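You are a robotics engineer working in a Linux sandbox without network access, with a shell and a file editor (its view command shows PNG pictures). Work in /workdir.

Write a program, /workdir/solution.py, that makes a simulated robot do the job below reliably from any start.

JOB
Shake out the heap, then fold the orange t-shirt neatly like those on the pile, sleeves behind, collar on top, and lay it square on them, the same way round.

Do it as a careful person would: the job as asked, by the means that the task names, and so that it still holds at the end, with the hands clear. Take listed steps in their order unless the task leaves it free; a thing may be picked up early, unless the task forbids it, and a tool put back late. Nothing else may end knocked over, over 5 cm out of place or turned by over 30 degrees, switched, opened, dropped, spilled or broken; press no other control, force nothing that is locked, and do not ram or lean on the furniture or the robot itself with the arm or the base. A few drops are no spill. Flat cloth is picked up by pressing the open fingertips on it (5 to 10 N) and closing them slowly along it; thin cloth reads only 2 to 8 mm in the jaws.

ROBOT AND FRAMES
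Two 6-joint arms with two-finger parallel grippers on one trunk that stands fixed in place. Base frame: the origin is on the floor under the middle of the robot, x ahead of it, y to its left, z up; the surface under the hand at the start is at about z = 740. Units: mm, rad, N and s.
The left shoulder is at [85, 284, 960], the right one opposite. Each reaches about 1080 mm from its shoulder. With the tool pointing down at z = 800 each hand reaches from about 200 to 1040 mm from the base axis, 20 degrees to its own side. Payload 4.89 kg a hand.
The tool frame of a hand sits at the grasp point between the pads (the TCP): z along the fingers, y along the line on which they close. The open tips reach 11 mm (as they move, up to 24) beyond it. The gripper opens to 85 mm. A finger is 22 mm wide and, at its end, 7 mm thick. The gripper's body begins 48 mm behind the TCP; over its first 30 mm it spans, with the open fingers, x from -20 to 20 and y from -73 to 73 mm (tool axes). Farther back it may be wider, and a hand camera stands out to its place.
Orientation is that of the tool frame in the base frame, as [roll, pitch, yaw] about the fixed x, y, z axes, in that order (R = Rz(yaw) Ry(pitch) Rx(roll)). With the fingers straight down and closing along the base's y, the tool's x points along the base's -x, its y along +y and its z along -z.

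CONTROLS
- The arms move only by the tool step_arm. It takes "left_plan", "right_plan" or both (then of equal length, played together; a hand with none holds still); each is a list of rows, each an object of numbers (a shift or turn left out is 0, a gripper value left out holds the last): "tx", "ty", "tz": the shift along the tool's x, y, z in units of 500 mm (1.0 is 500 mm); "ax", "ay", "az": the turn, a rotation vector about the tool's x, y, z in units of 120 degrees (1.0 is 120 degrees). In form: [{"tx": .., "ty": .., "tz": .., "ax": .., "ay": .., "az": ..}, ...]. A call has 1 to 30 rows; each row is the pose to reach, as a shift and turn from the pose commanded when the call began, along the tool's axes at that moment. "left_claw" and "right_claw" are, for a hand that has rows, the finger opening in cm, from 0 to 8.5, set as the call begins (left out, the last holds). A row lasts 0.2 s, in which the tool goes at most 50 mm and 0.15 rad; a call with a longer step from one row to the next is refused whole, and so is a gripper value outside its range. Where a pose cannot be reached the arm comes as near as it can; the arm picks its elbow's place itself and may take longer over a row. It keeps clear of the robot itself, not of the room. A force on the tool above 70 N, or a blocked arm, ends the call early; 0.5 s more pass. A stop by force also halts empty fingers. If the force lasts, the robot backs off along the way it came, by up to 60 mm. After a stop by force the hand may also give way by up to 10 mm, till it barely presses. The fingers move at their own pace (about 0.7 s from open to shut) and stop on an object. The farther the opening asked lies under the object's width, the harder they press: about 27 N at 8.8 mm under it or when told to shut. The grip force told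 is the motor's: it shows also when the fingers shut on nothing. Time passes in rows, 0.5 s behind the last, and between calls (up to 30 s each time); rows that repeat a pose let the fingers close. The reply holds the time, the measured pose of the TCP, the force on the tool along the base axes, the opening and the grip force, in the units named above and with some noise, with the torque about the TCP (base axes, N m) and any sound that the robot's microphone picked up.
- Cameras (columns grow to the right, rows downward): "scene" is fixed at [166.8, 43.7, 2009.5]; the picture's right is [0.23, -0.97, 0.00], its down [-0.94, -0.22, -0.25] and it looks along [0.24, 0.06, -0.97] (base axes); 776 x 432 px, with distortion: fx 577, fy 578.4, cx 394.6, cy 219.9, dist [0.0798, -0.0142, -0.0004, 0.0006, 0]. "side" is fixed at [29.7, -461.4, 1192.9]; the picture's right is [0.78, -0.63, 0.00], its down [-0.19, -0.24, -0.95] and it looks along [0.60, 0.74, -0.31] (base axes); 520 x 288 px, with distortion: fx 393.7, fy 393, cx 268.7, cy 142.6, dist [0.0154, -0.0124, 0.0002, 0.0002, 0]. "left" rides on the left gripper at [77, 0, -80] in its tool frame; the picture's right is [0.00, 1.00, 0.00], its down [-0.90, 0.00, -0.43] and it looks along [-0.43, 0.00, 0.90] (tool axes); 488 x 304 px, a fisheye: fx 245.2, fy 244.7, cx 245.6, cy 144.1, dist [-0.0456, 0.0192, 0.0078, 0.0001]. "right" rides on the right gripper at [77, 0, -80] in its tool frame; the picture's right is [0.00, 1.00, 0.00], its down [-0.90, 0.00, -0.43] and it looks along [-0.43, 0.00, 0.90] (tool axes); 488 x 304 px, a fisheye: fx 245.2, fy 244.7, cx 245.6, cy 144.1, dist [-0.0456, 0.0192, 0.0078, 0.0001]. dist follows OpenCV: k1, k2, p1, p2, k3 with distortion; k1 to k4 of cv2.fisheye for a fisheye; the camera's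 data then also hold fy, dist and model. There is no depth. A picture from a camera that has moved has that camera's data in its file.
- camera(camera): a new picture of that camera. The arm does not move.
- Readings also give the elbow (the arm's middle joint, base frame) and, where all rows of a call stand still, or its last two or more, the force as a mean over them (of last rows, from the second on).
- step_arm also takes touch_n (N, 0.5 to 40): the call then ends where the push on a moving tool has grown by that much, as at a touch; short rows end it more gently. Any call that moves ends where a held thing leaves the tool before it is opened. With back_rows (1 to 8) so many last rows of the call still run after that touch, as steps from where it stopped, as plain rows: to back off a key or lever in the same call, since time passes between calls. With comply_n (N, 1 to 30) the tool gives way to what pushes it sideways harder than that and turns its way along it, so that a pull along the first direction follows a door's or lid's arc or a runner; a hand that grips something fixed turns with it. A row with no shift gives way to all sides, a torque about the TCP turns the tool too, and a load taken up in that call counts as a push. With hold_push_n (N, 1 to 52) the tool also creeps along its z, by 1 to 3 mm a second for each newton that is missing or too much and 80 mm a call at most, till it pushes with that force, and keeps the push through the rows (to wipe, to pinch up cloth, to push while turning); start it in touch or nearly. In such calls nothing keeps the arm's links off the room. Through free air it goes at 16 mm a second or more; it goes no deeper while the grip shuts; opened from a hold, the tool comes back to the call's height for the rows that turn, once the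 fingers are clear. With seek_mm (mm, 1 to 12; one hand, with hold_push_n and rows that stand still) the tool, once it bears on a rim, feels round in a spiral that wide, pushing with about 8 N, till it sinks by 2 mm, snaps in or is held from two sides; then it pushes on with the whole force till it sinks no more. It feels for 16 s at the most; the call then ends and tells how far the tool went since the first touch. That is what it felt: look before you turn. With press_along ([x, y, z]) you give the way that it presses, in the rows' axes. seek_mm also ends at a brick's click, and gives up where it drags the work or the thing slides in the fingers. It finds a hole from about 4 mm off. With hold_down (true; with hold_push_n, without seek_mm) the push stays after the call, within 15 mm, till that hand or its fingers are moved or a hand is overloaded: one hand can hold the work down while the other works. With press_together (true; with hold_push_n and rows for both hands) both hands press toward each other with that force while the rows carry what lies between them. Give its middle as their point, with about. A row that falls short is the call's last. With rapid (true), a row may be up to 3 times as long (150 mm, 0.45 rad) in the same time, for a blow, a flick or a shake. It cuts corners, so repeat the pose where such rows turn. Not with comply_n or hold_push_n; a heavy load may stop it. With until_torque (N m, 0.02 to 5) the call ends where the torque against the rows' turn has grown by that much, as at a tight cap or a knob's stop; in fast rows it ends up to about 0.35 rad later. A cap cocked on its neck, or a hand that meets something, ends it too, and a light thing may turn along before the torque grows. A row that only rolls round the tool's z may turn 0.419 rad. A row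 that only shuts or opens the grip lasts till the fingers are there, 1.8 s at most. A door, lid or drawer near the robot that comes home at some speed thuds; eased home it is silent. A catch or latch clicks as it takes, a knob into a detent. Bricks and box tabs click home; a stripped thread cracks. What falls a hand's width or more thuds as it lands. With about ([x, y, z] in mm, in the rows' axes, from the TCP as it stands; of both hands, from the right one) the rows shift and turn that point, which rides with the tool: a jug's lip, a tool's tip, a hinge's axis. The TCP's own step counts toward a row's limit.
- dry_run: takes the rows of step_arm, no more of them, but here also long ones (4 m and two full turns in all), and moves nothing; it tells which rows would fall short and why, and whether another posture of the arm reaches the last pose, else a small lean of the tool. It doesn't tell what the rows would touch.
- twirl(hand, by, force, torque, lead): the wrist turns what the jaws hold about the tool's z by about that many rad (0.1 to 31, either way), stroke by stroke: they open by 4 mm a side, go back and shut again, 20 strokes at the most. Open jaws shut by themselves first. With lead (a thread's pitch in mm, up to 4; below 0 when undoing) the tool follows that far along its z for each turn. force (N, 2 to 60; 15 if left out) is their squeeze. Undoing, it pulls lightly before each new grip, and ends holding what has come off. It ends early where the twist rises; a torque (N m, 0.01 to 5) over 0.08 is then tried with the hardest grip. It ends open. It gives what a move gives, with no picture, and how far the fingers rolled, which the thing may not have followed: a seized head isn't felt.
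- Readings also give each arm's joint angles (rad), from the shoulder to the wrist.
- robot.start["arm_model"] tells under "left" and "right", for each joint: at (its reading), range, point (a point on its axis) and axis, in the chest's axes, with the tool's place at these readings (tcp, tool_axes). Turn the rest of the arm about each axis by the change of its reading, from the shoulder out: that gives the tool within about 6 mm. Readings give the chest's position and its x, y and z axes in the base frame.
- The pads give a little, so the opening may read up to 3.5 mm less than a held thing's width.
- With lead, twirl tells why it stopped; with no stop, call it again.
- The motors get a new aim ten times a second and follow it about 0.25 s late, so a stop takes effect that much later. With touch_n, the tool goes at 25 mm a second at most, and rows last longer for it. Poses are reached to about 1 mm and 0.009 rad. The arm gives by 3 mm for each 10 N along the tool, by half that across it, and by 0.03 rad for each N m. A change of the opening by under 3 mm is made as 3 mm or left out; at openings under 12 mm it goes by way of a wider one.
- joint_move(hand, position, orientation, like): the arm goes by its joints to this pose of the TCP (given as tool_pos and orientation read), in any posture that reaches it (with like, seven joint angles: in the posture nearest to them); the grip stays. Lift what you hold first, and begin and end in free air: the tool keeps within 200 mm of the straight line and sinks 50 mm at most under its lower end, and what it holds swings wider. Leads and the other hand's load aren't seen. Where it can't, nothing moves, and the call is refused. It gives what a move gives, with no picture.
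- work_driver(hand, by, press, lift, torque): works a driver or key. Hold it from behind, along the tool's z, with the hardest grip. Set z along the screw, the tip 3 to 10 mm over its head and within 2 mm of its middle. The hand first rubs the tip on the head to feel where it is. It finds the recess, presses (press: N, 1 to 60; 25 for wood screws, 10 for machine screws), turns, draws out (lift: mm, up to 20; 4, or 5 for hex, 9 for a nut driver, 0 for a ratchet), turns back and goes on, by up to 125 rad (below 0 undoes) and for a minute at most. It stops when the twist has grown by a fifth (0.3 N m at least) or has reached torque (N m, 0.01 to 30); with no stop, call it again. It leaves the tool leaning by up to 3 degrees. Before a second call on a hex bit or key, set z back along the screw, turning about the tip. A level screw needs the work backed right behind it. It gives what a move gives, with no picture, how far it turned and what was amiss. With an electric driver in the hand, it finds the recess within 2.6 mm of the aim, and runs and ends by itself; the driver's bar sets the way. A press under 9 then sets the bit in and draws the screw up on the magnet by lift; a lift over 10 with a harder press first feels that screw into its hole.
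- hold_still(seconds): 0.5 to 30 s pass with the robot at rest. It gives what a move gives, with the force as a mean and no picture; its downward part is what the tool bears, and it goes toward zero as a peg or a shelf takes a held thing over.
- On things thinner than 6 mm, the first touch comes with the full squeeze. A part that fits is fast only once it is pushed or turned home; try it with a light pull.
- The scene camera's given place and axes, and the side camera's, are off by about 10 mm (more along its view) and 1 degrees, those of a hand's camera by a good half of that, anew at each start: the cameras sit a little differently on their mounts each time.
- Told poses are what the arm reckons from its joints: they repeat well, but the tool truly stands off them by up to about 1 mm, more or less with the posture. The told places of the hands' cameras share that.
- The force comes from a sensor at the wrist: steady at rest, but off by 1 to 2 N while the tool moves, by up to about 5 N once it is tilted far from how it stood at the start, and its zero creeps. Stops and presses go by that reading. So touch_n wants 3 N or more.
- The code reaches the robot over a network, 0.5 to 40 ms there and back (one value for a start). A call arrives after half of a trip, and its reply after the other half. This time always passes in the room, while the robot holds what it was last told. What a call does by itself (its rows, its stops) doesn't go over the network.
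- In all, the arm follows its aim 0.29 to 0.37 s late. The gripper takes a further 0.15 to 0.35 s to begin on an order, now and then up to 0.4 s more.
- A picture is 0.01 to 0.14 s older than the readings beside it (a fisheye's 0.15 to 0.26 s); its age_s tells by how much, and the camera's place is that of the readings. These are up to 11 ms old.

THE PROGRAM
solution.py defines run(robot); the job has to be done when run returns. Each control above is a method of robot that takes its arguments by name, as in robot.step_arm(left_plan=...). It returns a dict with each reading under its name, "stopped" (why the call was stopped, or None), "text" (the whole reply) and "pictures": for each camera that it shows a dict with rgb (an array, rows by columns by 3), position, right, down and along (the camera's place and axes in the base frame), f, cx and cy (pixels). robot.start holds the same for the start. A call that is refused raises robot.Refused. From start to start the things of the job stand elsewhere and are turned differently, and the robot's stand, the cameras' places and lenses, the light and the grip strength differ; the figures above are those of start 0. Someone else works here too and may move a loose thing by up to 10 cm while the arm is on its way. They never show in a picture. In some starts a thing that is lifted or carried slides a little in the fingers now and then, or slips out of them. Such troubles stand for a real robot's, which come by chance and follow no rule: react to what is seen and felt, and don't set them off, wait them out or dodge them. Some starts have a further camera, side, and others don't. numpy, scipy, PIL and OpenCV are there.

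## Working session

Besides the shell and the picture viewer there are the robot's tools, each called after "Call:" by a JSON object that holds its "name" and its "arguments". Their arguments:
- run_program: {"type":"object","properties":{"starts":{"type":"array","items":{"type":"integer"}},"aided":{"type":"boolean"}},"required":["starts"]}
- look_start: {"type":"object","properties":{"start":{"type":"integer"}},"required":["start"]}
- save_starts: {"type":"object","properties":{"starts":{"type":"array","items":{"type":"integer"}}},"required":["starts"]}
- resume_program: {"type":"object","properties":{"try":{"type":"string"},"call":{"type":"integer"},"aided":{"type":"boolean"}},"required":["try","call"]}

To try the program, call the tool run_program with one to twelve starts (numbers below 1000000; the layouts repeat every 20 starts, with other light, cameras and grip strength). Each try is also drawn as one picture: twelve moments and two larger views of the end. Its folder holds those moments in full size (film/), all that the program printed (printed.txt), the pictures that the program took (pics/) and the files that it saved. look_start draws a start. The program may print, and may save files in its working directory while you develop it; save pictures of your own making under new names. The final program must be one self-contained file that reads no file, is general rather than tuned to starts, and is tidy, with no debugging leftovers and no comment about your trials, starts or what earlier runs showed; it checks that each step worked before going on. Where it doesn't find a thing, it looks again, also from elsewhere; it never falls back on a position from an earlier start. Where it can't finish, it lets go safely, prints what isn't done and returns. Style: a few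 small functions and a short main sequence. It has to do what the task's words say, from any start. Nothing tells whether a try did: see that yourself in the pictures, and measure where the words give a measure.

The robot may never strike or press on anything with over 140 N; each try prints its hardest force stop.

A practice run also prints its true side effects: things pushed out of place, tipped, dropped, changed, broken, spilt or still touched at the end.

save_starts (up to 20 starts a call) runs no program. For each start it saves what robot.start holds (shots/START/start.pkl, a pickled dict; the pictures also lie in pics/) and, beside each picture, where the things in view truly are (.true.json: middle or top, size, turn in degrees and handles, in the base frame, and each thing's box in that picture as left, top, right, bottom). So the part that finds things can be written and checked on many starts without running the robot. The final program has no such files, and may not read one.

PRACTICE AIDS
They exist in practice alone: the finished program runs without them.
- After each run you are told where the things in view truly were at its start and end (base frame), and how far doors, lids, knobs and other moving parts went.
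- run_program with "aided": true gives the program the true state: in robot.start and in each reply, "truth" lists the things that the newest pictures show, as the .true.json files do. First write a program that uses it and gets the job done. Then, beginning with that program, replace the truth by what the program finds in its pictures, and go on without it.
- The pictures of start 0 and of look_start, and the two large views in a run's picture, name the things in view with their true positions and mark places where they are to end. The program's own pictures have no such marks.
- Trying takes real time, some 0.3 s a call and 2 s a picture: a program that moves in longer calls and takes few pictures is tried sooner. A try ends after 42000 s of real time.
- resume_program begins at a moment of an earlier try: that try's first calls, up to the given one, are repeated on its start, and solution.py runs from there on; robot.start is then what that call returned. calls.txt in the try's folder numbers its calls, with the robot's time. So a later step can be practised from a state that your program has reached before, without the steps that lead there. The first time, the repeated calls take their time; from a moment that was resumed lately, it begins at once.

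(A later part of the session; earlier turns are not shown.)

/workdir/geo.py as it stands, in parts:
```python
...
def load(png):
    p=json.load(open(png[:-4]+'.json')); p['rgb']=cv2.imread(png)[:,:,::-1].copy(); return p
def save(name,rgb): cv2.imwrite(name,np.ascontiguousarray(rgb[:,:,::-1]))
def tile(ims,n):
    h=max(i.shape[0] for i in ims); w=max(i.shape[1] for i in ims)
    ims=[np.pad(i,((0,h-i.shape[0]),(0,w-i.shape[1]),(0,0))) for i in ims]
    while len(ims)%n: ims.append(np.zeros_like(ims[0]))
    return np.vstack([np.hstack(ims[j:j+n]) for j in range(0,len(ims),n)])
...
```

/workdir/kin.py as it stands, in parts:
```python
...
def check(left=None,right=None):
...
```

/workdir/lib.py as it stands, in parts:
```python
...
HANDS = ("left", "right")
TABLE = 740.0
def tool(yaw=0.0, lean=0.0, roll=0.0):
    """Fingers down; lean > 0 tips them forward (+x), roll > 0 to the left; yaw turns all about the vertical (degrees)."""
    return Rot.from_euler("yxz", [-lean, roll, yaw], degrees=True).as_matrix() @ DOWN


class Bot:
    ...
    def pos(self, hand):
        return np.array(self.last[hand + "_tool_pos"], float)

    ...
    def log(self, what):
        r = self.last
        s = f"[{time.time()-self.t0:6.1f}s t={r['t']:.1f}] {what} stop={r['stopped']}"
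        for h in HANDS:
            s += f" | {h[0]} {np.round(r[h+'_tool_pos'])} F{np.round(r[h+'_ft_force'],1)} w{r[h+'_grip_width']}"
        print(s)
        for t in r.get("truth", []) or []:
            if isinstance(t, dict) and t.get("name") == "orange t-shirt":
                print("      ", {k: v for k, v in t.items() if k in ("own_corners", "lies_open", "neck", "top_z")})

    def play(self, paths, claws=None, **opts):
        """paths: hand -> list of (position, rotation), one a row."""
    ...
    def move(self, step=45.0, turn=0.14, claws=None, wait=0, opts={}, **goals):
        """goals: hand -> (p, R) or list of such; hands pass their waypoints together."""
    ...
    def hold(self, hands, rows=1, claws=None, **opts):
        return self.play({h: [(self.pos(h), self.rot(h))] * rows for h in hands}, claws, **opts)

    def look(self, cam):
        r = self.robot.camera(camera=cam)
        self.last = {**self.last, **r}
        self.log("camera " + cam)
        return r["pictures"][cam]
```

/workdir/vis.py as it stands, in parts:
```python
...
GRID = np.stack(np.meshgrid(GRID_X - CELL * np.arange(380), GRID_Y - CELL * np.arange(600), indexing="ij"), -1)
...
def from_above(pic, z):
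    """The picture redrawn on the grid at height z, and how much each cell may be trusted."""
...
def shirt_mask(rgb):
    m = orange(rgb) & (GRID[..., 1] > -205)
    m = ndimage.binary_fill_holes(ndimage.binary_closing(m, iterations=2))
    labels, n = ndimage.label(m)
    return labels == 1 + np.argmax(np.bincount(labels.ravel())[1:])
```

Call:
{"name": "run_program", "arguments": {"starts": [0,5,2,6], "aided": true}}

```text
start 0: the program ran to its end; ended at 36 s after 24 calls; force stops 0; side effects: none; picture: runs/003_start0/film.png
truly, at the start (base frame, mm): orange t-shirt middle [488.0, 82.0, 772.0], its own corners (two of the hem, then the upper outer ends) [[424.0, 73.0, 741.0], [499.0, 83.0, 741.0], [592.0, 22.0, 741.0], [459.0, 3.0, 741.0]], the middle of its top edge [565.0, -9.0, 743.0], 18% lying open; folded orange t-shirt middle [469.0, -333.0, 800.0], turned -92.0 degrees; folded orange t-shirt middle [471.0, -340.0, 779.0], turned -90.0 degrees; folded orange t-shirt middle [476.0, -336.0, 758.0], turned -93.0 degrees; shirt board middle [473.0, -337.0, 744.0], turned -92.0 degrees
truly, at the end (base frame, mm): orange t-shirt middle [489.0, 0.0, 762.0], its own corners (two of the hem, then the upper outer ends) [[471.0, -114.0, 800.0], [569.0, -70.0, 753.0], [546.0, 124.0, 741.0], [447.0, 132.0, 742.0]], the middle of its top edge [492.0, 68.0, 742.0], 27% lying open
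1.0], [449.0, 15.0, 741.0], [501.0, -48.0, 741.0], [424.0, -112.0, 741.0]], 'lies_open': 0.24, 'neck': [590.0, -169.0, 742.0]}
[ 151.9s t=26.7] step 1 {'left': 0} {'hold_push_n': 6} stop=None | l [425.  67. 771.] F[ 0.1 -0.3  6. ] w6.9 | r [ 479. -300. 1149.] F[0.3 0.6 0.1] w85.3
       {'top_z': 819.0, 'own_corners': [[386.0, 6.0, 742.0], [449.0, 30.0, 741.0], [501.0, -48.0, 741.0], [424.0, -112.0, 741.0]], 'lies_open': 0.24, 'neck': [590.0, -169.0, 742.0]}
[ 174.4s t=29.6] step 11  {'rapid': True} stop=None | l [ 452.  368. 1439.] F[ 0.3 -0.6 -0.8] w6.4 | r [ 479. -300. 1149.] F[ 0.1  0.7 -0.2] w85.3
       {'top_z': 1438.0, 'own_corners': [[444.0, 414.0, 1358.0], [515.0, 415.0, 1322.0], [541.0, 369.0, 1030.0], [410.0, 380.0, 1026.0]], 'lies_open': 0.1, 'neck': [464.0, 313.0, 1010.0]}
[ 200.6s t=32.6] step 12  {'rapid': True} stop=None | l [ 498. -132.  831.] F[0.4 0.1 0.1] w6.4 | r [ 479. -380. 1150.] F[ 0.9  0.3 -0.5] w85.3
       {'top_z': 831.0, 'own_corners': [[467.0, -96.0, 801.0], [563.0, -67.0, 761.0], [546.0, 124.0, 741.0], [447.0, 132.0, 742.0]], 'lies_open': 0.24, 'neck': [492.0, 68.0, 742.0]}
[ 211.9s t=34.1] step 1 {'left': 50}  stop=None | l [ 498. -131.  830.] F[0.2 0.5 0.3] w49.6 | r [ 480. -380. 1150.] F[ 0.6  0.5 -0.3] w85.3
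       {'top_z': 808.0, 'own_corners': [[471.0, -114.0, 800.0], [569.0, -70.0, 753.0], [546.0, 124.0, 741.0], [447.0, 132.0, 742.0]], 'lies_open': 0.27, 'neck': [492.0, 68.0, 742.0]}
[ 216.1s t=36.4] step 8 {'left': 85, 'right': 85} {'rapid': True} stop=None | l [ 522.  321. 1250.] F[-0.4  0.2 -0.2] w85.3 | r [ 521.   20. 1250.] F[-0.3 -0.1  0.1] w85.3
       {'top_z': 808.0, 'own_corners': [[471.0, -114.0, 800.0], [569.0, -70.0, 753.0], [546.0, 124.0, 741.0], [447.0, 132.0, 742.0]], 'lies_open': 0.27, 'neck': [492.0, 68.0, 742.0]}
[ 216.8s t=36.4] camera left stop=None | l [ 522.  321. 1250.] F[-0.4  0.2 -0.2] w85.3 | r [ 521.   20. 1250.] F[-0.3 -0.1  0.1] w85.3
       {'top_z': 808.0, 'own_corners': [[471.0, -114.0, 800.0], [569.0, -70.0, 753.0], [546.0, 124.0, 741.0], [447.0, 132.0, 742.0]], 'lies_open': 0.27, 'neck': [492.0, 68.0, 742.0]}
[ 217.3s t=36.4] camera right stop=None | l [ 522.  321. 1250.] F[-0.4  0.2 -0.2] w85.3 | r [ 521.   20. 1250.] F[-0.3 -0.1  0.1] w85.3
       {'top_z': 808.0, 'own_corners': [[471.0, -114.0, 800.0], [569.0, -70.0, 753.0], [546.0, 124.0, 741.0], [447.0, 132.0, 742.0]], 'lies_open': 0.27, 'neck': [492.0, 68.0, 742.0]}
tip [496.7826087  165.56521739] [502.02168022 145.30623306]

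start 5: the program ran to its end; ended at 41 s after 24 calls; force stops 0; side effects: none; picture: runs/003_start5/film.png
truly, at the start (base frame, mm): orange t-shirt middle [507.0, 68.0, 770.0], its own corners (two of the hem, then the upper outer ends) [[492.0, -11.0, 742.0], [536.0, 60.0, 744.0], [593.0, 63.0, 741.0], [422.0, 7.0, 741.0]], the middle of its top edge [524.0, 168.0, 749.0], 18% lying open; folded orange t-shirt middle [438.0, -334.0, 800.0], turned -89.0 degrees; folded orange t-shirt middle [444.0, -339.0, 779.0], turned -88.0 degrees; folded orange t-shirt middle [446.0, -335.0, 758.0], turned -90.0 degrees; shirt board middle [443.0, -337.0, 744.0], turned -89.0 degrees
truly, at the end (base frame, mm): orange t-shirt middle [528.0, -21.0, 758.0], its own corners (two of the hem, then the upper outer ends) [[533.0, 193.0, 742.0], [536.0, 102.0, 741.0], [662.0, -73.0, 742.0], [511.0, 34.0, 789.0]], the middle of its top edge [492.0, -177.0, 772.0], 31% lying open
4.0, 741.0], [555.0, -95.0, 769.0], [542.0, 58.0, 741.0], [498.0, 50.0, 741.0]], 'lies_open': 0.3, 'neck': [410.0, 165.0, 741.0]}
[ 163.2s t=30.7] step 1 {'left': 0} {'hold_push_n': 6} stop=None | l [415. 147. 770.] F[-0.1  0.3  5.2] w3.6 | r [ 479. -300. 1150.] F[0.2 0.6 0.3] w85.2
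       {'top_z': 794.0, 'own_corners': [[563.0, -124.0, 742.0], [556.0, -94.0, 771.0], [544.0, 71.0, 741.0], [497.0, 64.0, 741.0]], 'lies_open': 0.31, 'neck': [416.0, 170.0, 741.0]}
[ 189.6s t=33.6] step 11  {'rapid': True} stop=None | l [ 451.  368. 1439.] F[-0.6 -1.1 -0.8] w3.1 | r [ 480. -300. 1150.] F[-0.1 -0.1  0.1] w85.2
       {'top_z': 1444.0, 'own_corners': [[509.0, 378.0, 964.0], [525.0, 323.0, 989.0], [494.0, 429.0, 1283.0], [467.0, 409.0, 1212.0]], 'lies_open': 0.08, 'neck': [476.0, 390.0, 1412.0]}
[ 217.7s t=36.7] step 12  {'rapid': True} stop=None | l [ 501. -129.  829.] F[0.1 0.4 0.4] w3.1 | r [ 480. -380. 1150.] F[ 0.7  0.6 -0.2] w85.2
       {'top_z': 827.0, 'own_corners': [[533.0, 193.0, 742.0], [536.0, 102.0, 741.0], [641.0, -43.0, 741.0], [515.0, 35.0, 792.0]], 'lies_open': 0.25, 'neck': [518.0, -107.0, 795.0]}
[ 227.7s t=38.2] step 1 {'left': 50}  stop=None | l [ 500. -129.  828.] F[0.1 0.4 0.2] w49.7 | r [ 480. -380. 1150.] F[0.6 0.8 0. ] w85.2
       {'top_z': 811.0, 'own_corners': [[533.0, 193.0, 742.0], [536.0, 102.0, 741.0], [662.0, -73.0, 742.0], [512.0, 34.0, 789.0]], 'lies_open': 0.31, 'neck': [492.0, -176.0, 771.0]}
[ 231.8s t=40.5] step 8 {'left': 85, 'right': 85} {'rapid': True} stop=None | l [ 521.  320. 1250.] F[-0.2  0.3 -1.6] w85.2 | r [ 520.   21. 1250.] F[-0.4  0.9 -0.6] w85.2
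       {'top_z': 811.0, 'own_corners': [[533.0, 193.0, 742.0], [536.0, 102.0, 741.0], [662.0, -73.0, 742.0], [511.0, 34.0, 789.0]], 'lies_open': 0.31, 'neck': [492.0, -177.0, 772.0]}
[ 232.4s t=40.5] camera left stop=None | l [ 521.  320. 1250.] F[-0.2  0.3 -1.6] w85.2 | r [ 520.   21. 1250.] F[-0.4  0.9 -0.6] w85.2
       {'top_z': 811.0, 'own_corners': [[533.0, 193.0, 742.0], [536.0, 102.0, 741.0], [662.0, -73.0, 742.0], [511.0, 34.0, 789.0]], 'lies_open': 0.31, 'neck': [492.0, -177.0, 772.0]}
[ 232.8s t=40.5] camera right stop=None | l [ 521.  320. 1250.] F[-0.2  0.3 -1.6] w85.2 | r [ 520.   21. 1250.] F[-0.4  0.9 -0.6] w85.2
       {'top_z': 811.0, 'own_corners': [[533.0, 193.0, 742.0], [536.0, 102.0, 741.0], [662.0, -73.0, 742.0], [511.0, 34.0, 789.0]], 'lies_open': 0.31, 'neck': [492.0, -177.0, 772.0]}
tip [524.21052632 185.57894737] [532.19078947 165.67105263]

start 2: the program ran to its end; ended at 36 s after 24 calls; force stops 0; side effects: none; picture: runs/003_start2/film.png
truly, at the start (base frame, mm): orange t-shirt middle [523.0, 84.0, 772.0], its own corners (two of the hem, then the upper outer ends) [[558.0, 138.0, 741.0], [516.0, 75.0, 741.0], [409.0, 45.0, 741.0], [482.0, 158.0, 741.0]], the middle of its top edge [404.0, 85.0, 743.0], 18% lying open; folded orange t-shirt middle [437.0, -335.0, 800.0], turned -88.0 degrees; folded orange t-shirt middle [443.0, -339.0, 779.0], turned -87.0 degrees; folded orange t-shirt middle [446.0, -334.0, 758.0], turned -90.0 degrees; shirt board middle [441.0, -337.0, 744.0], turned -88.0 degrees
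truly, at the end (base frame, mm): orange t-shirt middle [461.0, 31.0, 761.0], its own corners (two of the hem, then the upper outer ends) [[465.0, -169.0, 757.0], [459.0, 118.0, 806.0], [483.0, 216.0, 741.0], [388.0, 23.0, 741.0]], the middle of its top edge [452.0, 142.0, 761.0], 26% lying open
86.0, 749.0], [542.0, 55.0, 742.0], [496.0, -83.0, 741.0], [475.0, 2.0, 741.0]], 'lies_open': 0.22, 'neck': [411.0, -110.0, 763.0]}
[ 145.4s t=26.4] step 1 {'left': 0} {'hold_push_n': 6} stop=None | l [589.  71. 769.] F[0.4 0.3 5.4] w5.6 | r [ 479. -300. 1151.] F[-0.1  0.2 -0.2] w85.3
       {'top_z': 812.0, 'own_corners': [[580.0, 72.0, 747.0], [536.0, 68.0, 742.0], [494.0, -77.0, 741.0], [475.0, 2.0, 741.0]], 'lies_open': 0.22, 'neck': [414.0, -114.0, 762.0]}
[ 167.0s t=29.2] step 11  {'rapid': True} stop=None | l [ 450.  366. 1439.] F[-0.4  1.  -1.3] w5.6 | r [ 479. -300. 1151.] F[-0.2 -0.4  0. ] w85.3
       {'top_z': 1445.0, 'own_corners': [[449.0, 367.0, 1415.0], [466.0, 415.0, 1100.0], [501.0, 371.0, 930.0], [419.0, 369.0, 1164.0]], 'lies_open': 0.09, 'neck': [464.0, 389.0, 1046.0]}
[ 191.7s t=32.5] step 12  {'rapid': True} stop=None | l [ 498. -130.  830.] F[-0.4  1.   1.1] w5.6 | r [ 480. -380. 1150.] F[ 0.2 -0.3 -0.2] w85.3
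       {'top_z': 830.0, 'own_corners': [[489.0, -129.0, 808.0], [460.0, 117.0, 806.0], [483.0, 216.0, 741.0], [388.0, 23.0, 741.0]], 'lies_open': 0.24, 'neck': [452.0, 142.0, 761.0]}
[ 203.2s t=34.1] step 1 {'left': 50}  stop=None | l [ 498. -130.  830.] F[-0.4  0.7  1.5] w50.0 | r [ 480. -380. 1150.] F[ 0.4 -0.4 -0.4] w85.3
       {'top_z': 821.0, 'own_corners': [[465.0, -169.0, 757.0], [459.0, 118.0, 806.0], [483.0, 216.0, 741.0], [388.0, 23.0, 741.0]], 'lies_open': 0.26, 'neck': [452.0, 142.0, 761.0]}
[ 204.6s t=36.4] step 8 {'left': 85, 'right': 85} {'rapid': True} stop=None | l [ 521.  320. 1251.] F[-0.7  0.1 -0.4] w84.8 | r [ 521.   20. 1248.] F[ 0.6 -0.3  0.2] w85.3
       {'top_z': 821.0, 'own_corners': [[465.0, -169.0, 757.0], [459.0, 118.0, 806.0], [483.0, 216.0, 741.0], [388.0, 23.0, 741.0]], 'lies_open': 0.26, 'neck': [452.0, 142.0, 761.0]}
[ 205.2s t=36.4] camera left stop=None | l [ 521.  320. 1251.] F[-0.7  0.1 -0.4] w84.8 | r [ 521.   20. 1248.] F[ 0.6 -0.3  0.2] w85.3
       {'top_z': 821.0, 'own_corners': [[465.0, -169.0, 757.0], [459.0, 118.0, 806.0], [483.0, 216.0, 741.0], [388.0, 23.0, 741.0]], 'lies_open': 0.26, 'neck': [452.0, 142.0, 761.0]}
[ 205.6s t=36.4] camera right stop=None | l [ 521.  320. 1251.] F[-0.7  0.1 -0.4] w84.8 | r [ 521.   20. 1248.] F[ 0.6 -0.3  0.2] w85.3
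       {'top_z': 821.0, 'own_corners': [[465.0, -169.0, 757.0], [459.0, 118.0, 806.0], [483.0, 216.0, 741.0], [388.0, 23.0, 741.0]], 'lies_open': 0.26, 'neck': [452.0, 142.0, 761.0]}
tip [480.375 225.5  ] [478.30422535 203.64507042]

start 6: the program ran to its end; ended at 39 s after 24 calls; force stops 0; side effects: none; picture: runs/003_start6/film.png
truly, at the start (base frame, mm): orange t-shirt middle [500.0, 77.0, 770.0], its own corners (two of the hem, then the upper outer ends) [[438.0, 128.0, 742.0], [478.0, 56.0, 744.0], [454.0, 4.0, 741.0], [486.0, 181.0, 741.0]], the middle of its top edge [579.0, 15.0, 749.0], 18% lying open; folded orange t-shirt middle [440.0, -334.0, 800.0], turned -87.0 degrees; folded orange t-shirt middle [447.0, -337.0, 779.0], turned -86.0 degrees; folded orange t-shirt middle [451.0, -333.0, 758.0], turned -89.0 degrees; shirt board middle [445.0, -336.0, 744.0], turned -87.0 degrees
truly, at the end (base frame, mm): orange t-shirt middle [498.0, 31.0, 761.0], its own corners (two of the hem, then the upper outer ends) [[408.0, 141.0, 743.0], [472.0, 195.0, 742.0], [538.0, 148.0, 741.0], [432.0, -116.0, 758.0]], the middle of its top edge [536.0, -19.0, 795.0], 29% lying open
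 -106.0, 742.0], [552.0, 87.0, 741.0], [374.0, 130.0, 741.0]], 'lies_open': 0.33, 'neck': [548.0, 161.0, 753.0]}
[ 134.4s t=28.9] step 1 {'left': 0} {'hold_push_n': 6} stop=None | l [432. 173. 768.] F[ 0.7 -1.4  5.5] w5.2 | r [ 479. -301. 1149.] F[ 0.  -0.3  0. ] w85.2
       {'top_z': 816.0, 'own_corners': [[408.0, -38.0, 742.0], [478.0, -106.0, 742.0], [553.0, 87.0, 741.0], [375.0, 148.0, 741.0]], 'lies_open': 0.32, 'neck': [550.0, 162.0, 754.0]}
[ 154.4s t=31.7] step 11  {'rapid': True} stop=None | l [ 451.  369. 1438.] F[ 0.3  0.  -0.3] w4.8 | r [ 480. -301. 1149.] F[ 0.   0.1 -0.1] w85.2
       {'top_z': 1443.0, 'own_corners': [[405.0, 417.0, 1043.0], [442.0, 366.0, 928.0], [502.0, 409.0, 1041.0], [415.0, 390.0, 1368.0]], 'lies_open': 0.1, 'neck': [500.0, 433.0, 1311.0]}
[ 174.8s t=34.7] step 12  {'rapid': True} stop=None | l [ 502. -128.  829.] F[-0.7  0.2 -0.3] w4.8 | r [ 479. -380. 1151.] F[ 0.3 -0.3  0.6] w85.2
       {'top_z': 832.0, 'own_corners': [[407.0, 141.0, 743.0], [472.0, 194.0, 742.0], [538.0, 148.0, 741.0], [445.0, -98.0, 786.0]], 'lies_open': 0.27, 'neck': [537.0, -10.0, 794.0]}
[ 186.2s t=36.5] step 1 {'left': 50}  stop=None | l [ 502. -128.  828.] F[-0.1 -0.1  0. ] w50.1 | r [ 480. -380. 1150.] F[ 0.4 -0.2  0.1] w85.2
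       {'top_z': 815.0, 'own_corners': [[408.0, 141.0, 743.0], [472.0, 195.0, 742.0], [538.0, 148.0, 741.0], [432.0, -116.0, 758.0]], 'lies_open': 0.29, 'neck': [535.0, -19.0, 795.0]}
[ 188.4s t=38.7] step 8 {'left': 85, 'right': 85} {'rapid': True} stop=None | l [ 522.  320. 1250.] F[ 0.1 -0.4 -1.4] w84.8 | r [ 521.   20. 1249.] F[ 0.4  0.  -0.4] w85.2
       {'top_z': 815.0, 'own_corners': [[408.0, 141.0, 743.0], [472.0, 195.0, 742.0], [538.0, 148.0, 741.0], [432.0, -116.0, 758.0]], 'lies_open': 0.29, 'neck': [536.0, -19.0, 795.0]}
[ 189.0s t=38.7] camera left stop=None | l [ 522.  320. 1250.] F[ 0.1 -0.4 -1.4] w84.8 | r [ 521.   20. 1249.] F[ 0.4  0.  -0.4] w85.2
       {'top_z': 815.0, 'own_corners': [[408.0, 141.0, 743.0], [472.0, 195.0, 742.0], [538.0, 148.0, 741.0], [432.0, -116.0, 758.0]], 'lies_open': 0.29, 'neck': [536.0, -19.0, 795.0]}
[ 189.4s t=38.7] camera right stop=None | l [ 522.  320. 1250.] F[ 0.1 -0.4 -1.4] w84.8 | r [ 521.   20. 1249.] F[ 0.4  0.  -0.4] w85.2
       {'top_z': 815.0, 'own_corners': [[408.0, 141.0, 743.0], [472.0, 195.0, 742.0], [538.0, 148.0, 741.0], [432.0, -116.0, 758.0]], 'lies_open': 0.29, 'neck': [536.0, -19.0, 795.0]}
tip [472.5        213.35714286] [471.98911071 194.77676951]
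```

```bash
cd /workdir; ls runs; for d in runs/*/; do echo $d; tail -2 $d/printed.txt | cut -c1-150; done
```

```text
002_start0
003_start0
003_start2
003_start5
003_start6
runs/002_start0/
[ 144.2s t=11.4] camera right stop=None | l [ 509.  121. 1146.] F[ 1.6 -0.4 -1.6] w9.7 | r [ 468. -299. 1100.] F[-0.3  0.6  0.5] w85.3
       {'top_z': 1179.0, 'own_corners': [[424.0, 105.0, 866.0], [499.0, 118.0, 888.0], [559.0, 124.0, 1007.0], [472.0, 97.0, 1023.0]], 'lies_open': 0.
runs/003_start0/
       {'top_z': 808.0, 'own_corners': [[471.0, -114.0, 800.0], [569.0, -70.0, 753.0], [546.0, 124.0, 741.0], [447.0, 132.0, 742.0]], 'lies_open': 0.2
tip [496.7826087  165.56521739] [502.02168022 145.30623306]
runs/003_start2/
       {'top_z': 821.0, 'own_corners': [[465.0, -169.0, 757.0], [459.0, 118.0, 806.0], [483.0, 216.0, 741.0], [388.0, 23.0, 741.0]], 'lies_open': 0.26
tip [480.375 225.5  ] [478.30422535 203.64507042]
runs/003_start5/
       {'top_z': 811.0, 'own_corners': [[533.0, 193.0, 742.0], [536.0, 102.0, 741.0], [662.0, -73.0, 742.0], [511.0, 34.0, 789.0]], 'lies_open': 0.31,
tip [524.21052632 185.57894737] [532.19078947 165.67105263]
runs/003_start6/
       {'top_z': 815.0, 'own_corners': [[408.0, 141.0, 743.0], [472.0, 195.0, 742.0], [538.0, 148.0, 741.0], [432.0, -116.0, 758.0]], 'lies_open': 0.2
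tip [472.5        213.35714286] [471.98911071 194.77676951]
```

```bash
cd /workdir; ls runs/003_start0; python3 -c "
from geo import *
ims=[]
for s in (0,5,2,6):
    for k in (1,2,3):
        im=cv2.imread(f'runs/003_start{s}/top_{k:02d}.png')[:,:,::-1]
        ims.append(cv2.resize(im[120:330,150:440],None,fx=1.6,fy=1.6,interpolation=cv2.INTER_CUBIC))
save('view/a.png',tile(ims,3))
p=[load(f) for f in sorted(__import__('glob').glob('runs/003_start0/pics/*.png'))[4:6]]
save('view/b.png',tile([q['rgb'] for q in p]+[cv2.imread('runs/003_start0/top_01.png')[::,::,::-1]],3))
"; grep -v top_z runs/003_start0/printed.txt | cut -c1-130
```

```text
calls.txt
film
film.png
pics
printed.txt
solution.py
top_01.png
top_02.png
top_03.png
[   1.0s t=1.7] step 5 {'left': 85, 'right': 85} {'rapid': True} stop=None | l [ 520.  320. 1250.] F[ 0.2  0.4 -0.1] w85.3 | r [ 5
[   1.5s t=1.7] camera left stop=None | l [ 520.  320. 1250.] F[ 0.2  0.4 -0.1] w85.3 | r [ 520.   20. 1250.] F[ 0.3 -0.4 -0.1] w8
[   1.9s t=1.7] camera right stop=None | l [ 520.  320. 1250.] F[ 0.2  0.4 -0.1] w85.3 | r [ 520.   20. 1250.] F[ 0.3 -0.4 -0.1] w
[   2.8s t=3.4] step 4  {'rapid': True} stop=None | l [ 520.  320. 1250.] F[-0.2  0.4 -0.1] w85.3 | r [ 479. -299. 1150.] F[ 0.3  
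[   3.7s t=5.1] step 5 {'left': 45} {'rapid': True} stop=None | l [489.  78. 875.] F[0.2 0.3 0.4] w45.2 | r [ 479. -300. 1150.] F[
[  10.2s t=6.4] step 3   stop=None | l [490.  76. 805.] F[0.3 0.1 0.9] w45.2 | r [ 479. -300. 1150.] F[0.1 0.7 0. ] w85.3
[  37.5s t=9.2] step 1 {'left': 0}  stop=None | l [490.  76. 805.] F[0.4 0.  1.1] w8.8 | r [ 479. -300. 1150.] F[ 0.1  0.7 -0.2] w
[  62.5s t=11.8] step 10  {'rapid': True} stop=None | l [ 451.  370. 1439.] F[ 0.3 -0.8 -0.6] w8.8 | r [ 479. -300. 1150.] F[-0.1 
[  92.2s t=15.1] step 12  {'rapid': True} stop=None | l [ 502. -130.  831.] F[-0.1  0.1 -0.1] w8.8 | r [ 480. -380. 1150.] F[ 0.8 
[ 102.3s t=16.6] step 1 {'left': 50}  stop=None | l [ 502. -130.  831.] F[0.  0.4 0.1] w50.4 | r [ 481. -380. 1150.] F[ 0.8  0.5 -
[ 113.4s t=18.9] step 8 {'left': 85, 'right': 85} {'rapid': True} stop=None | l [ 521.  319. 1250.] F[-0.2 -0.1 -0.3] w85.3 | r [ 
[ 114.1s t=18.9] camera left stop=None | l [ 521.  319. 1250.] F[-0.2 -0.1 -0.3] w85.3 | r [ 520.   20. 1251.] F[ 0.1 -0.4  0.2] w
[ 114.5s t=18.9] camera right stop=None | l [ 521.  319. 1250.] F[-0.2 -0.1 -0.3] w85.3 | r [ 520.   20. 1251.] F[ 0.1 -0.4  0.2] 
tip [424.25742574  83.82178218] [424.49552239  68.00597015]
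[ 115.4s t=20.5] step 4  {'rapid': True} stop=None | l [ 522.  319. 1250.] F[-0.3  0.3  0. ] w85.3 | r [ 479. -300. 1149.] F[0.2 0
[ 116.4s t=22.2] step 5 {'left': 50} {'rapid': True} stop=None | l [423.  71. 836.] F[0.3 0.  0.3] w50.4 | r [ 479. -301. 1150.] F
[ 121.9s t=23.5] step 3   stop=None | l [425.  67. 768.] F[-1.  -0.1  8.1] w51.2 | r [ 479. -300. 1150.] F[0.5 0.7 0. ] w85.3
[ 130.5s t=24.6] step 2  {'hold_push_n': 6} stop=None | l [425.  67. 768.] F[-1.1  0.   7.3] w51.2 | r [ 479. -300. 1149.] F[ 0.2 
[ 151.9s t=26.7] step 1 {'left': 0} {'hold_push_n': 6} stop=None | l [425.  67. 771.] F[ 0.1 -0.3  6. ] w6.9 | r [ 479. -300. 1149
[ 174.4s t=29.6] step 11  {'rapid': True} stop=None | l [ 452.  368. 1439.] F[ 0.3 -0.6 -0.8] w6.4 | r [ 479. -300. 1149.] F[ 0.1 
[ 200.6s t=32.6] step 12  {'rapid': True} stop=None | l [ 498. -132.  831.] F[0.4 0.1 0.1] w6.4 | r [ 479. -380. 1150.] F[ 0.9  0.
[ 211.9s t=34.1] step 1 {'left': 50}  stop=None | l [ 498. -131.  830.] F[0.2 0.5 0.3] w49.6 | r [ 480. -380. 1150.] F[ 0.6  0.5 -
[ 216.1s t=36.4] step 8 {'left': 85, 'right': 85} {'rapid': True} stop=None | l [ 522.  321. 1250.] F[-0.4  0.2 -0.2] w85.3 | r [ 
[ 216.8s t=36.4] camera left stop=None | l [ 522.  321. 1250.] F[-0.4  0.2 -0.2] w85.3 | r [ 521.   20. 1250.] F[-0.3 -0.1  0.1] w
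[ 217.3s t=36.4] camera right stop=None | l [ 522.  321. 1250.] F[-0.4  0.2 -0.2] w85.3 | r [ 521.   20. 1250.] F[-0.3 -0.1  0.1] 
tip [496.7826087  165.56521739] [502.02168022 145.30623306]
```

View /workdir/view/a.png

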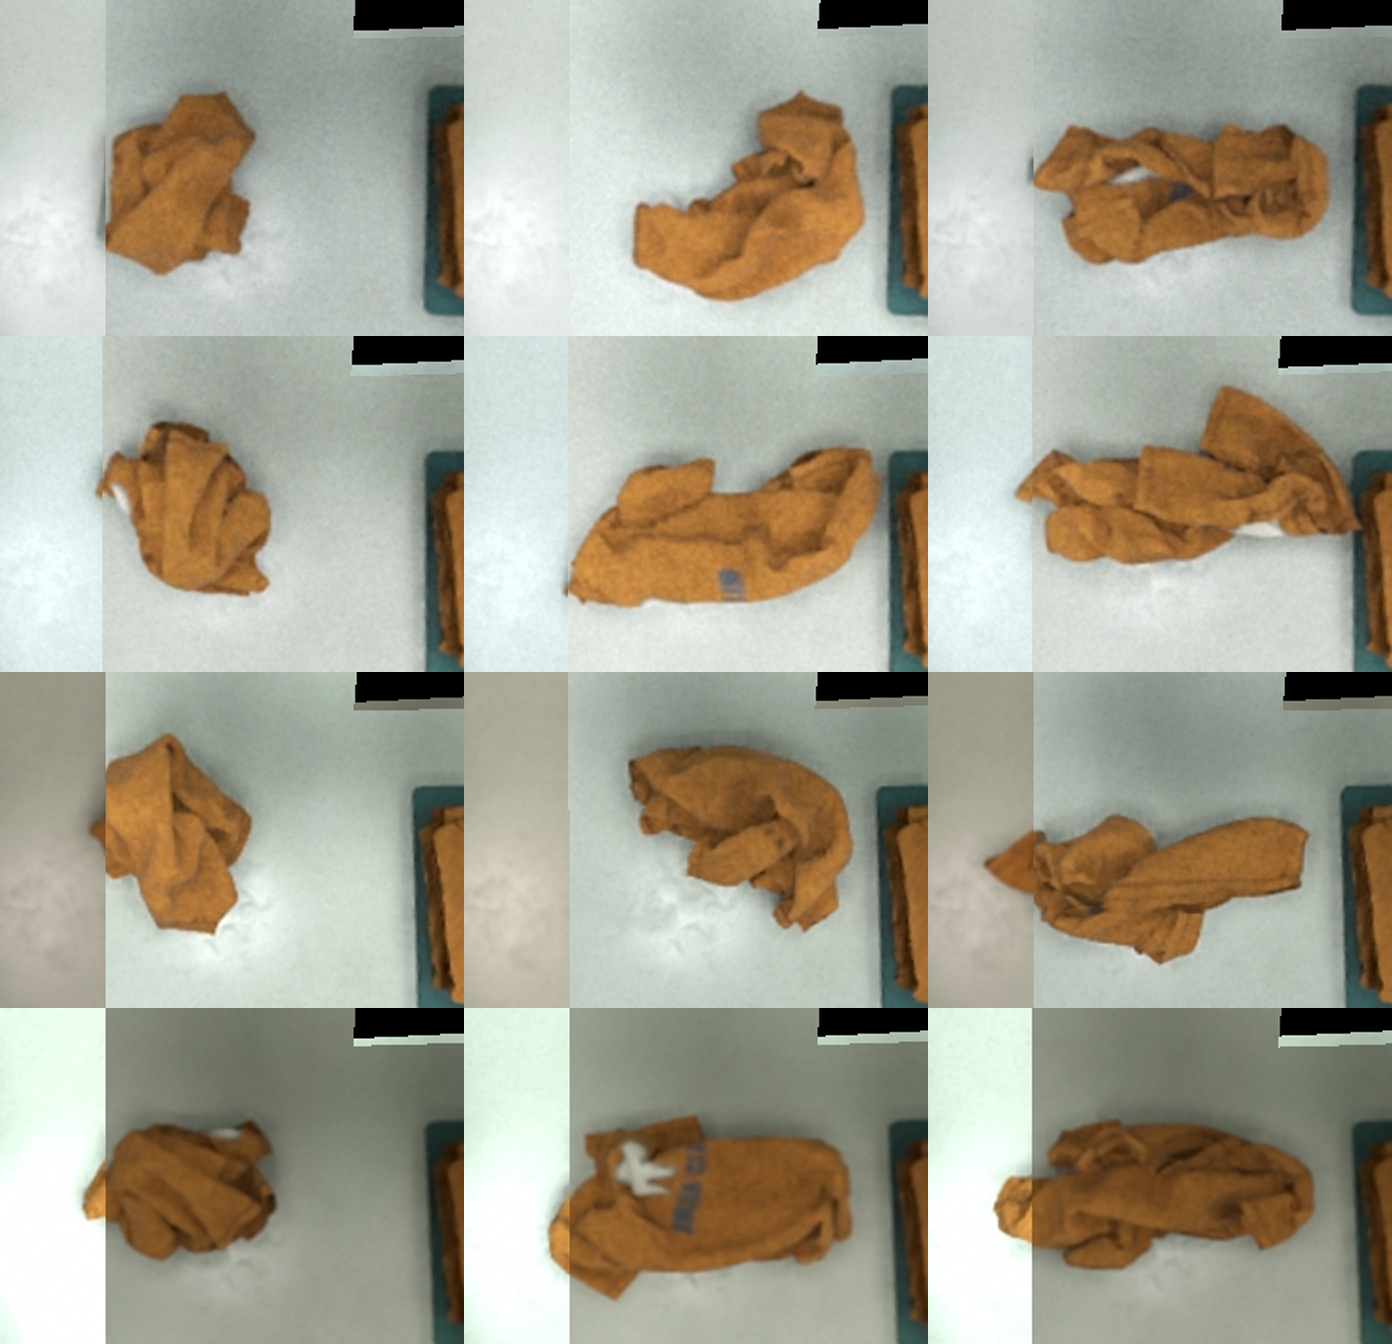

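View /workdir/view/b.png

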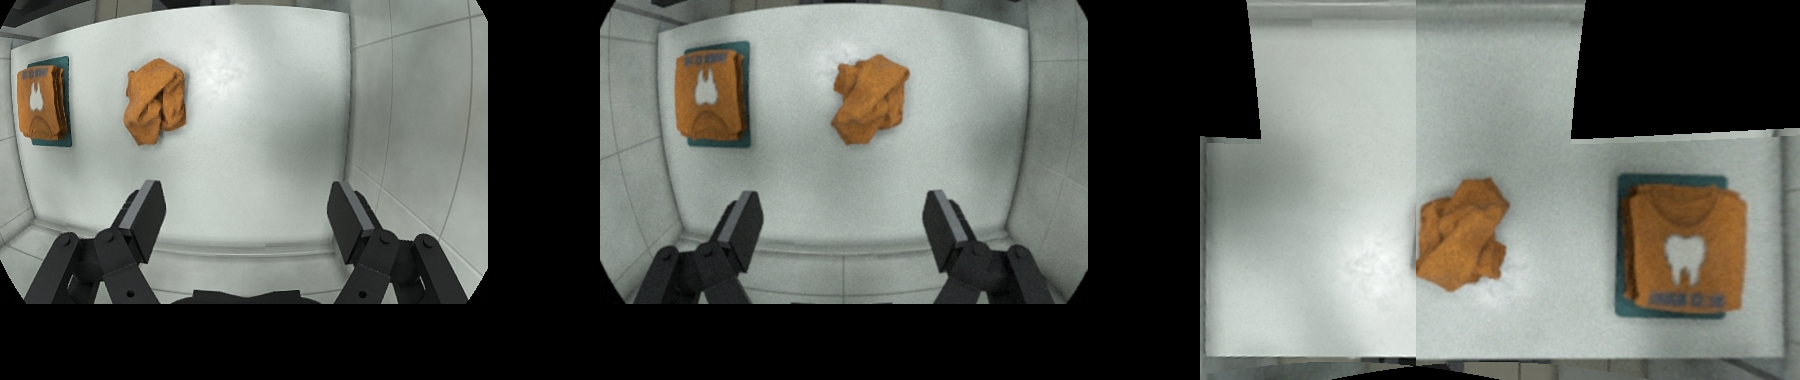

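```bash
cd /workdir; python3 - <<'EOF'
import re
s=open('lib.py').read()
s=s.replace("        print(s)\n        for t in r.get(\"truth\", []) or []:\n            if isinstance(t, dict) and t.get(\"name\") == \"orange t-shirt\":\n                print(\"      \", {k: v for k, v in t.items() if k in (\"own_corners\", \"lies_open\", \"neck\", \"top_z\")})\n",
"""        t = self.truth()
        if t:
            s += f"\\n       C{np.array(t['own_corners']).astype(int).tolist()} N{np.array(t['neck']).astype(int).tolist()} open {t['lies_open']} top {t['top_z']}"
        self.note(s)

    def truth(self):
        for t in self.last.get("truth", []) or []:
            if t.get("name") == "orange t-shirt":
                return t

    def note(self, *s):
        with open("log.txt", "a") as f:
            print(*s, file=f)

    def keep(self, **kw):
        import pickle
        kw["truth"] = self.truth()
        kw["things"] = self.last.get("truth")
        kw["t"] = self.last["t"]
        with open("ev.pkl", "ab") as f:
            pickle.dump(kw, f)
""")
open('lib.py','w').write(s)
EOF
cat > exp.py <<'EOF'
LOOK = {"left": ([570, 130, 1230], tool(0, -12)), "right": ([480, -300, 1150], tool(0))}
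FAST = {"rapid": True}

def survey(b, tag):
    b.move(step=110, turn=0.35, claws={"left": 85, "right": 85}, wait=2, opts=FAST, **LOOK)
    pic = b.look("left")
    b.keep(tag=tag, pic=pic)
    rgb, _ = from_above(pic, TABLE + 6)
    return rgb, shirt_mask(rgb)

def yaw_for(hand, d):
    """closing direction square to d"""
    a = np.degrees(np.arctan2(d[1], d[0]))
    mid = -45 if hand == "left" else 45
    return (a - mid + 90) % 180 - 90 + mid

def pinch(b, opening=45, **at):
    hands = list(at)
    z = TABLE + 27
    b.keep(tag="pinch", at=at)
    b.move(step=110, turn=0.35, opts=FAST, claws={h: opening for h in hands}, **{h: ([*p, z + 70], tool(y)) for h, (p, y) in at.items()})
    b.move(step=25, **{h: ([*p, z], tool(y)) for h, (p, y) in at.items()})
    b.hold(hands, 2, hold_push_n=6)
    b.hold(hands, 1, claws={h: 0 for h in hands}, hold_push_n=6)

def tip_of(P, d):
    s = P @ d
    tip = P[s > s.max() - 4].mean(0)
    near = P[np.linalg.norm(P - tip, axis=1) < 45].mean(0)
    u = (tip - near) / np.linalg.norm(tip - near)
    return tip - 18 * u, u

def trail(b):
    top = np.array([500, 385, 1310.])
    R = tool(-90)
    b.move(left=[([*b.pos("left")[:2], 950], None), (top, R)], step=110, turn=.35, opts=FAST)
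    b.play({"left": [(top + [0, 0, dz], R) for dz in (-120, -120, 20, 20, -120, -120, 20, 20, 0, 0, 0)]}, rapid=True)
    b.move(left=([500, -110, 778], R), step=70, turn=.35, opts=FAST)
    b.hold(["left"], 1, claws={"left": 45})
    b.move(left=([500, -110, 880], R), step=110, opts=FAST)

def run(robot):
    b = Bot(robot)
    rgb, m = survey(b, "heap")
    c = GRID[m].mean(0)
    b.move(left=[([*c, 880], tool(-90)), ([*c, 808], None)], step=45, turn=.35, claws={"left": 35}, opts=FAST)
    b.hold(["left"], 1, claws={"left": 0})
    for k in range(3):
        trail(b)
        rgb, m = survey(b, f"line{k}")
        P = GRID[m]
        p, u = tip_of(P, np.array([0, 1.]))
        if k < 2:
            pinch(b, left=(p, yaw_for("left", u)))
    q, v = tip_of(P, np.array([0, -1.]))
    pinch(b, left=(p, yaw_for("left", u)), right=(q, yaw_for("right", v)))
    d = np.linalg.norm(p - q)
    def pair(x, z, d):
        return dict(left=([x, 100 + d / 2, z], tool(-90)), right=([x, 100 - d / 2, z], tool(90)))
    b.move(step=80, turn=.35, opts=FAST, **pair(600, 1130, d))
    b.move(step=20, opts=dict(touch_n=4), **pair(600, 1130, 580))
    d = np.linalg.norm(b.pos("left") - b.pos("right")) - 15
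    b.note("stretched", d + 15)
    rows = [pair(600 + dx, 1130 + dz, d) for dx, dz in [(0, -100), (0, -100), (0, 30), (0, 30), (0, -100), (0, -100), (0, 30), (0, 30), (40, -30), (70, -80), (70, -80)]]
    b.play({h: [(np.array(r[h][0]), r[h][1]) for r in rows] for h in HANDS}, rapid=True)
    b.move(step=60, opts=FAST, **pair(400, 778, d))
    b.hold(HANDS, 1, claws={h: 45 for h in HANDS})
    b.move(step=110, opts=FAST, **pair(400, 880, d))
    survey(b, "diag")
EOF
cat lib.py vis.py exp.py > solution.py
python3 -c "
from kin import *
check(([570, 130, 1230], tool(0, -12)),([480, -300, 1150], tool(0)))
check(([500, 385, 1310], tool(-90)),([480, -300, 1150], tool(0)))
check(([500, -110, 778], tool(-90)),([480, -300, 1150], tool(0)))
check(([400, 390, 778], tool(-90)),([400, -190, 778], tool(90)))
check(([670, 390, 1100], tool(-90)),([670, -190, 1100], tool(90)))
check(([500, 385, 778], tool(-135)),([500, -150, 778], tool(135)))
"
```

```text
left [570, 130, 1230] err 0 [0.26 0.36 0.   0.88 1.03 1.52 0.26] {'side': (131, 'elbow'), 'back': (269, 'w3'), 'shelf': (74, 'w3'), 'table': (165, 'upper')} 
right [480, -300, 1150] err 0 [-0.03 -0.18  0.    1.72  1.54  1.57 -0.03] {'side': (81, 'w1'), 'back': (413, 'w3'), 'shelf': (218, 'w3'), 'table': (165, 'upper')} 
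   mutual (310, 'grip', 'grip')
left [500, 385, 1310] err 0 [-0.23 -0.08  0.    1.21  1.13  1.57 -1.8 ] {'side': (20, 'w1'), 'back': (363, 'grip'), 'shelf': (174, 'grip'), 'table': (165, 'upper')} 
right [480, -300, 1150] err 0 [-0.03 -0.18  0.    1.72  1.54  1.57 -0.03] {'side': (81, 'w1'), 'back': (413, 'w3'), 'shelf': (218, 'w3'), 'table': (165, 'upper')} 
   mutual (329, 'elbow', 'elbow')
left [500, -110, 778] err 0 [ 0.68  0.72  0.    1.57  2.29  1.57 -0.89] {'side': (217, 'upper'), 'back': (363, 'grip'), 'shelf': (401, 'fore'), 'table': (76, 'grip')} 
right [480, -300, 1150] err 0 [-0.03 -0.18  0.    1.72  1.54  1.57 -0.03] {'side': (81, 'w1'), 'back': (413, 'w3'), 'shelf': (218, 'w3'), 'table': (165, 'upper')} 
   mutual (157, 'w3', 'grip')
left [400, 390, 778] err 0 [-0.32  0.14  0.    2.6   2.74  1.57 -1.89] {'side': (27, 'w1'), 'back': (463, 'grip'), 'shelf': (468, 'w3'), 'table': (76, 'grip')} 
right [400, -190, 778] err 0 [ 0.26  0.27  0.    2.41  2.67  1.57 -1.31] {'side': (121, 'elbow'), 'back': (463, 'grip'), 'shelf': (468, 'w3'), 'table': (76, 'grip')} 
   mutual (337, 'elbow', 'elbow')
left [670, 390, 1100] err 0 [-0.17  0.25  0.    1.4   1.65  1.57 -1.74] {'side': (8, 'w1'), 'back': (193, 'grip'), 'shelf': (49, 'w3'), 'table': (165, 'upper')} 
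right [670, -190, 1100] err 0 [ 0.15  0.35  0.    1.26  1.61  1.57 -1.42] {'side': (115, 'elbow'), 'back': (193, 'grip'), 'shelf': (49, 'w3'), 'table': (165, 'upper')} 
   mutual (328, 'elbow', 'elbow')
left [500, 385, 778] err 0 [-0.23  0.32  0.    2.32  2.64  1.57 -2.59] {'side': (20, 'w1'), 'back': (358, 'cam'), 'shelf': (407, 'w3'), 'table': (76, 'grip')} 
right [500, -150, 778] err 0 [ 0.29  0.44  0.    2.11  2.55  1.57 -2.07] {'side': (144, 'elbow'), 'back': (358, 'cam'), 'shelf': (407, 'w3'), 'table': (76, 'grip')} 
   mutual (322, 'elbow', 'elbow')
```

```bash
cd /workdir; sed -i 's/500, 385, 1310/500, 368, 1310/; s/100 + d \/ 2/70 + d \/ 2/; s/100 - d \/ 2/70 - d \/ 2/' exp.py; cat lib.py vis.py exp.py > solution.py
```

```text
(no output)
```

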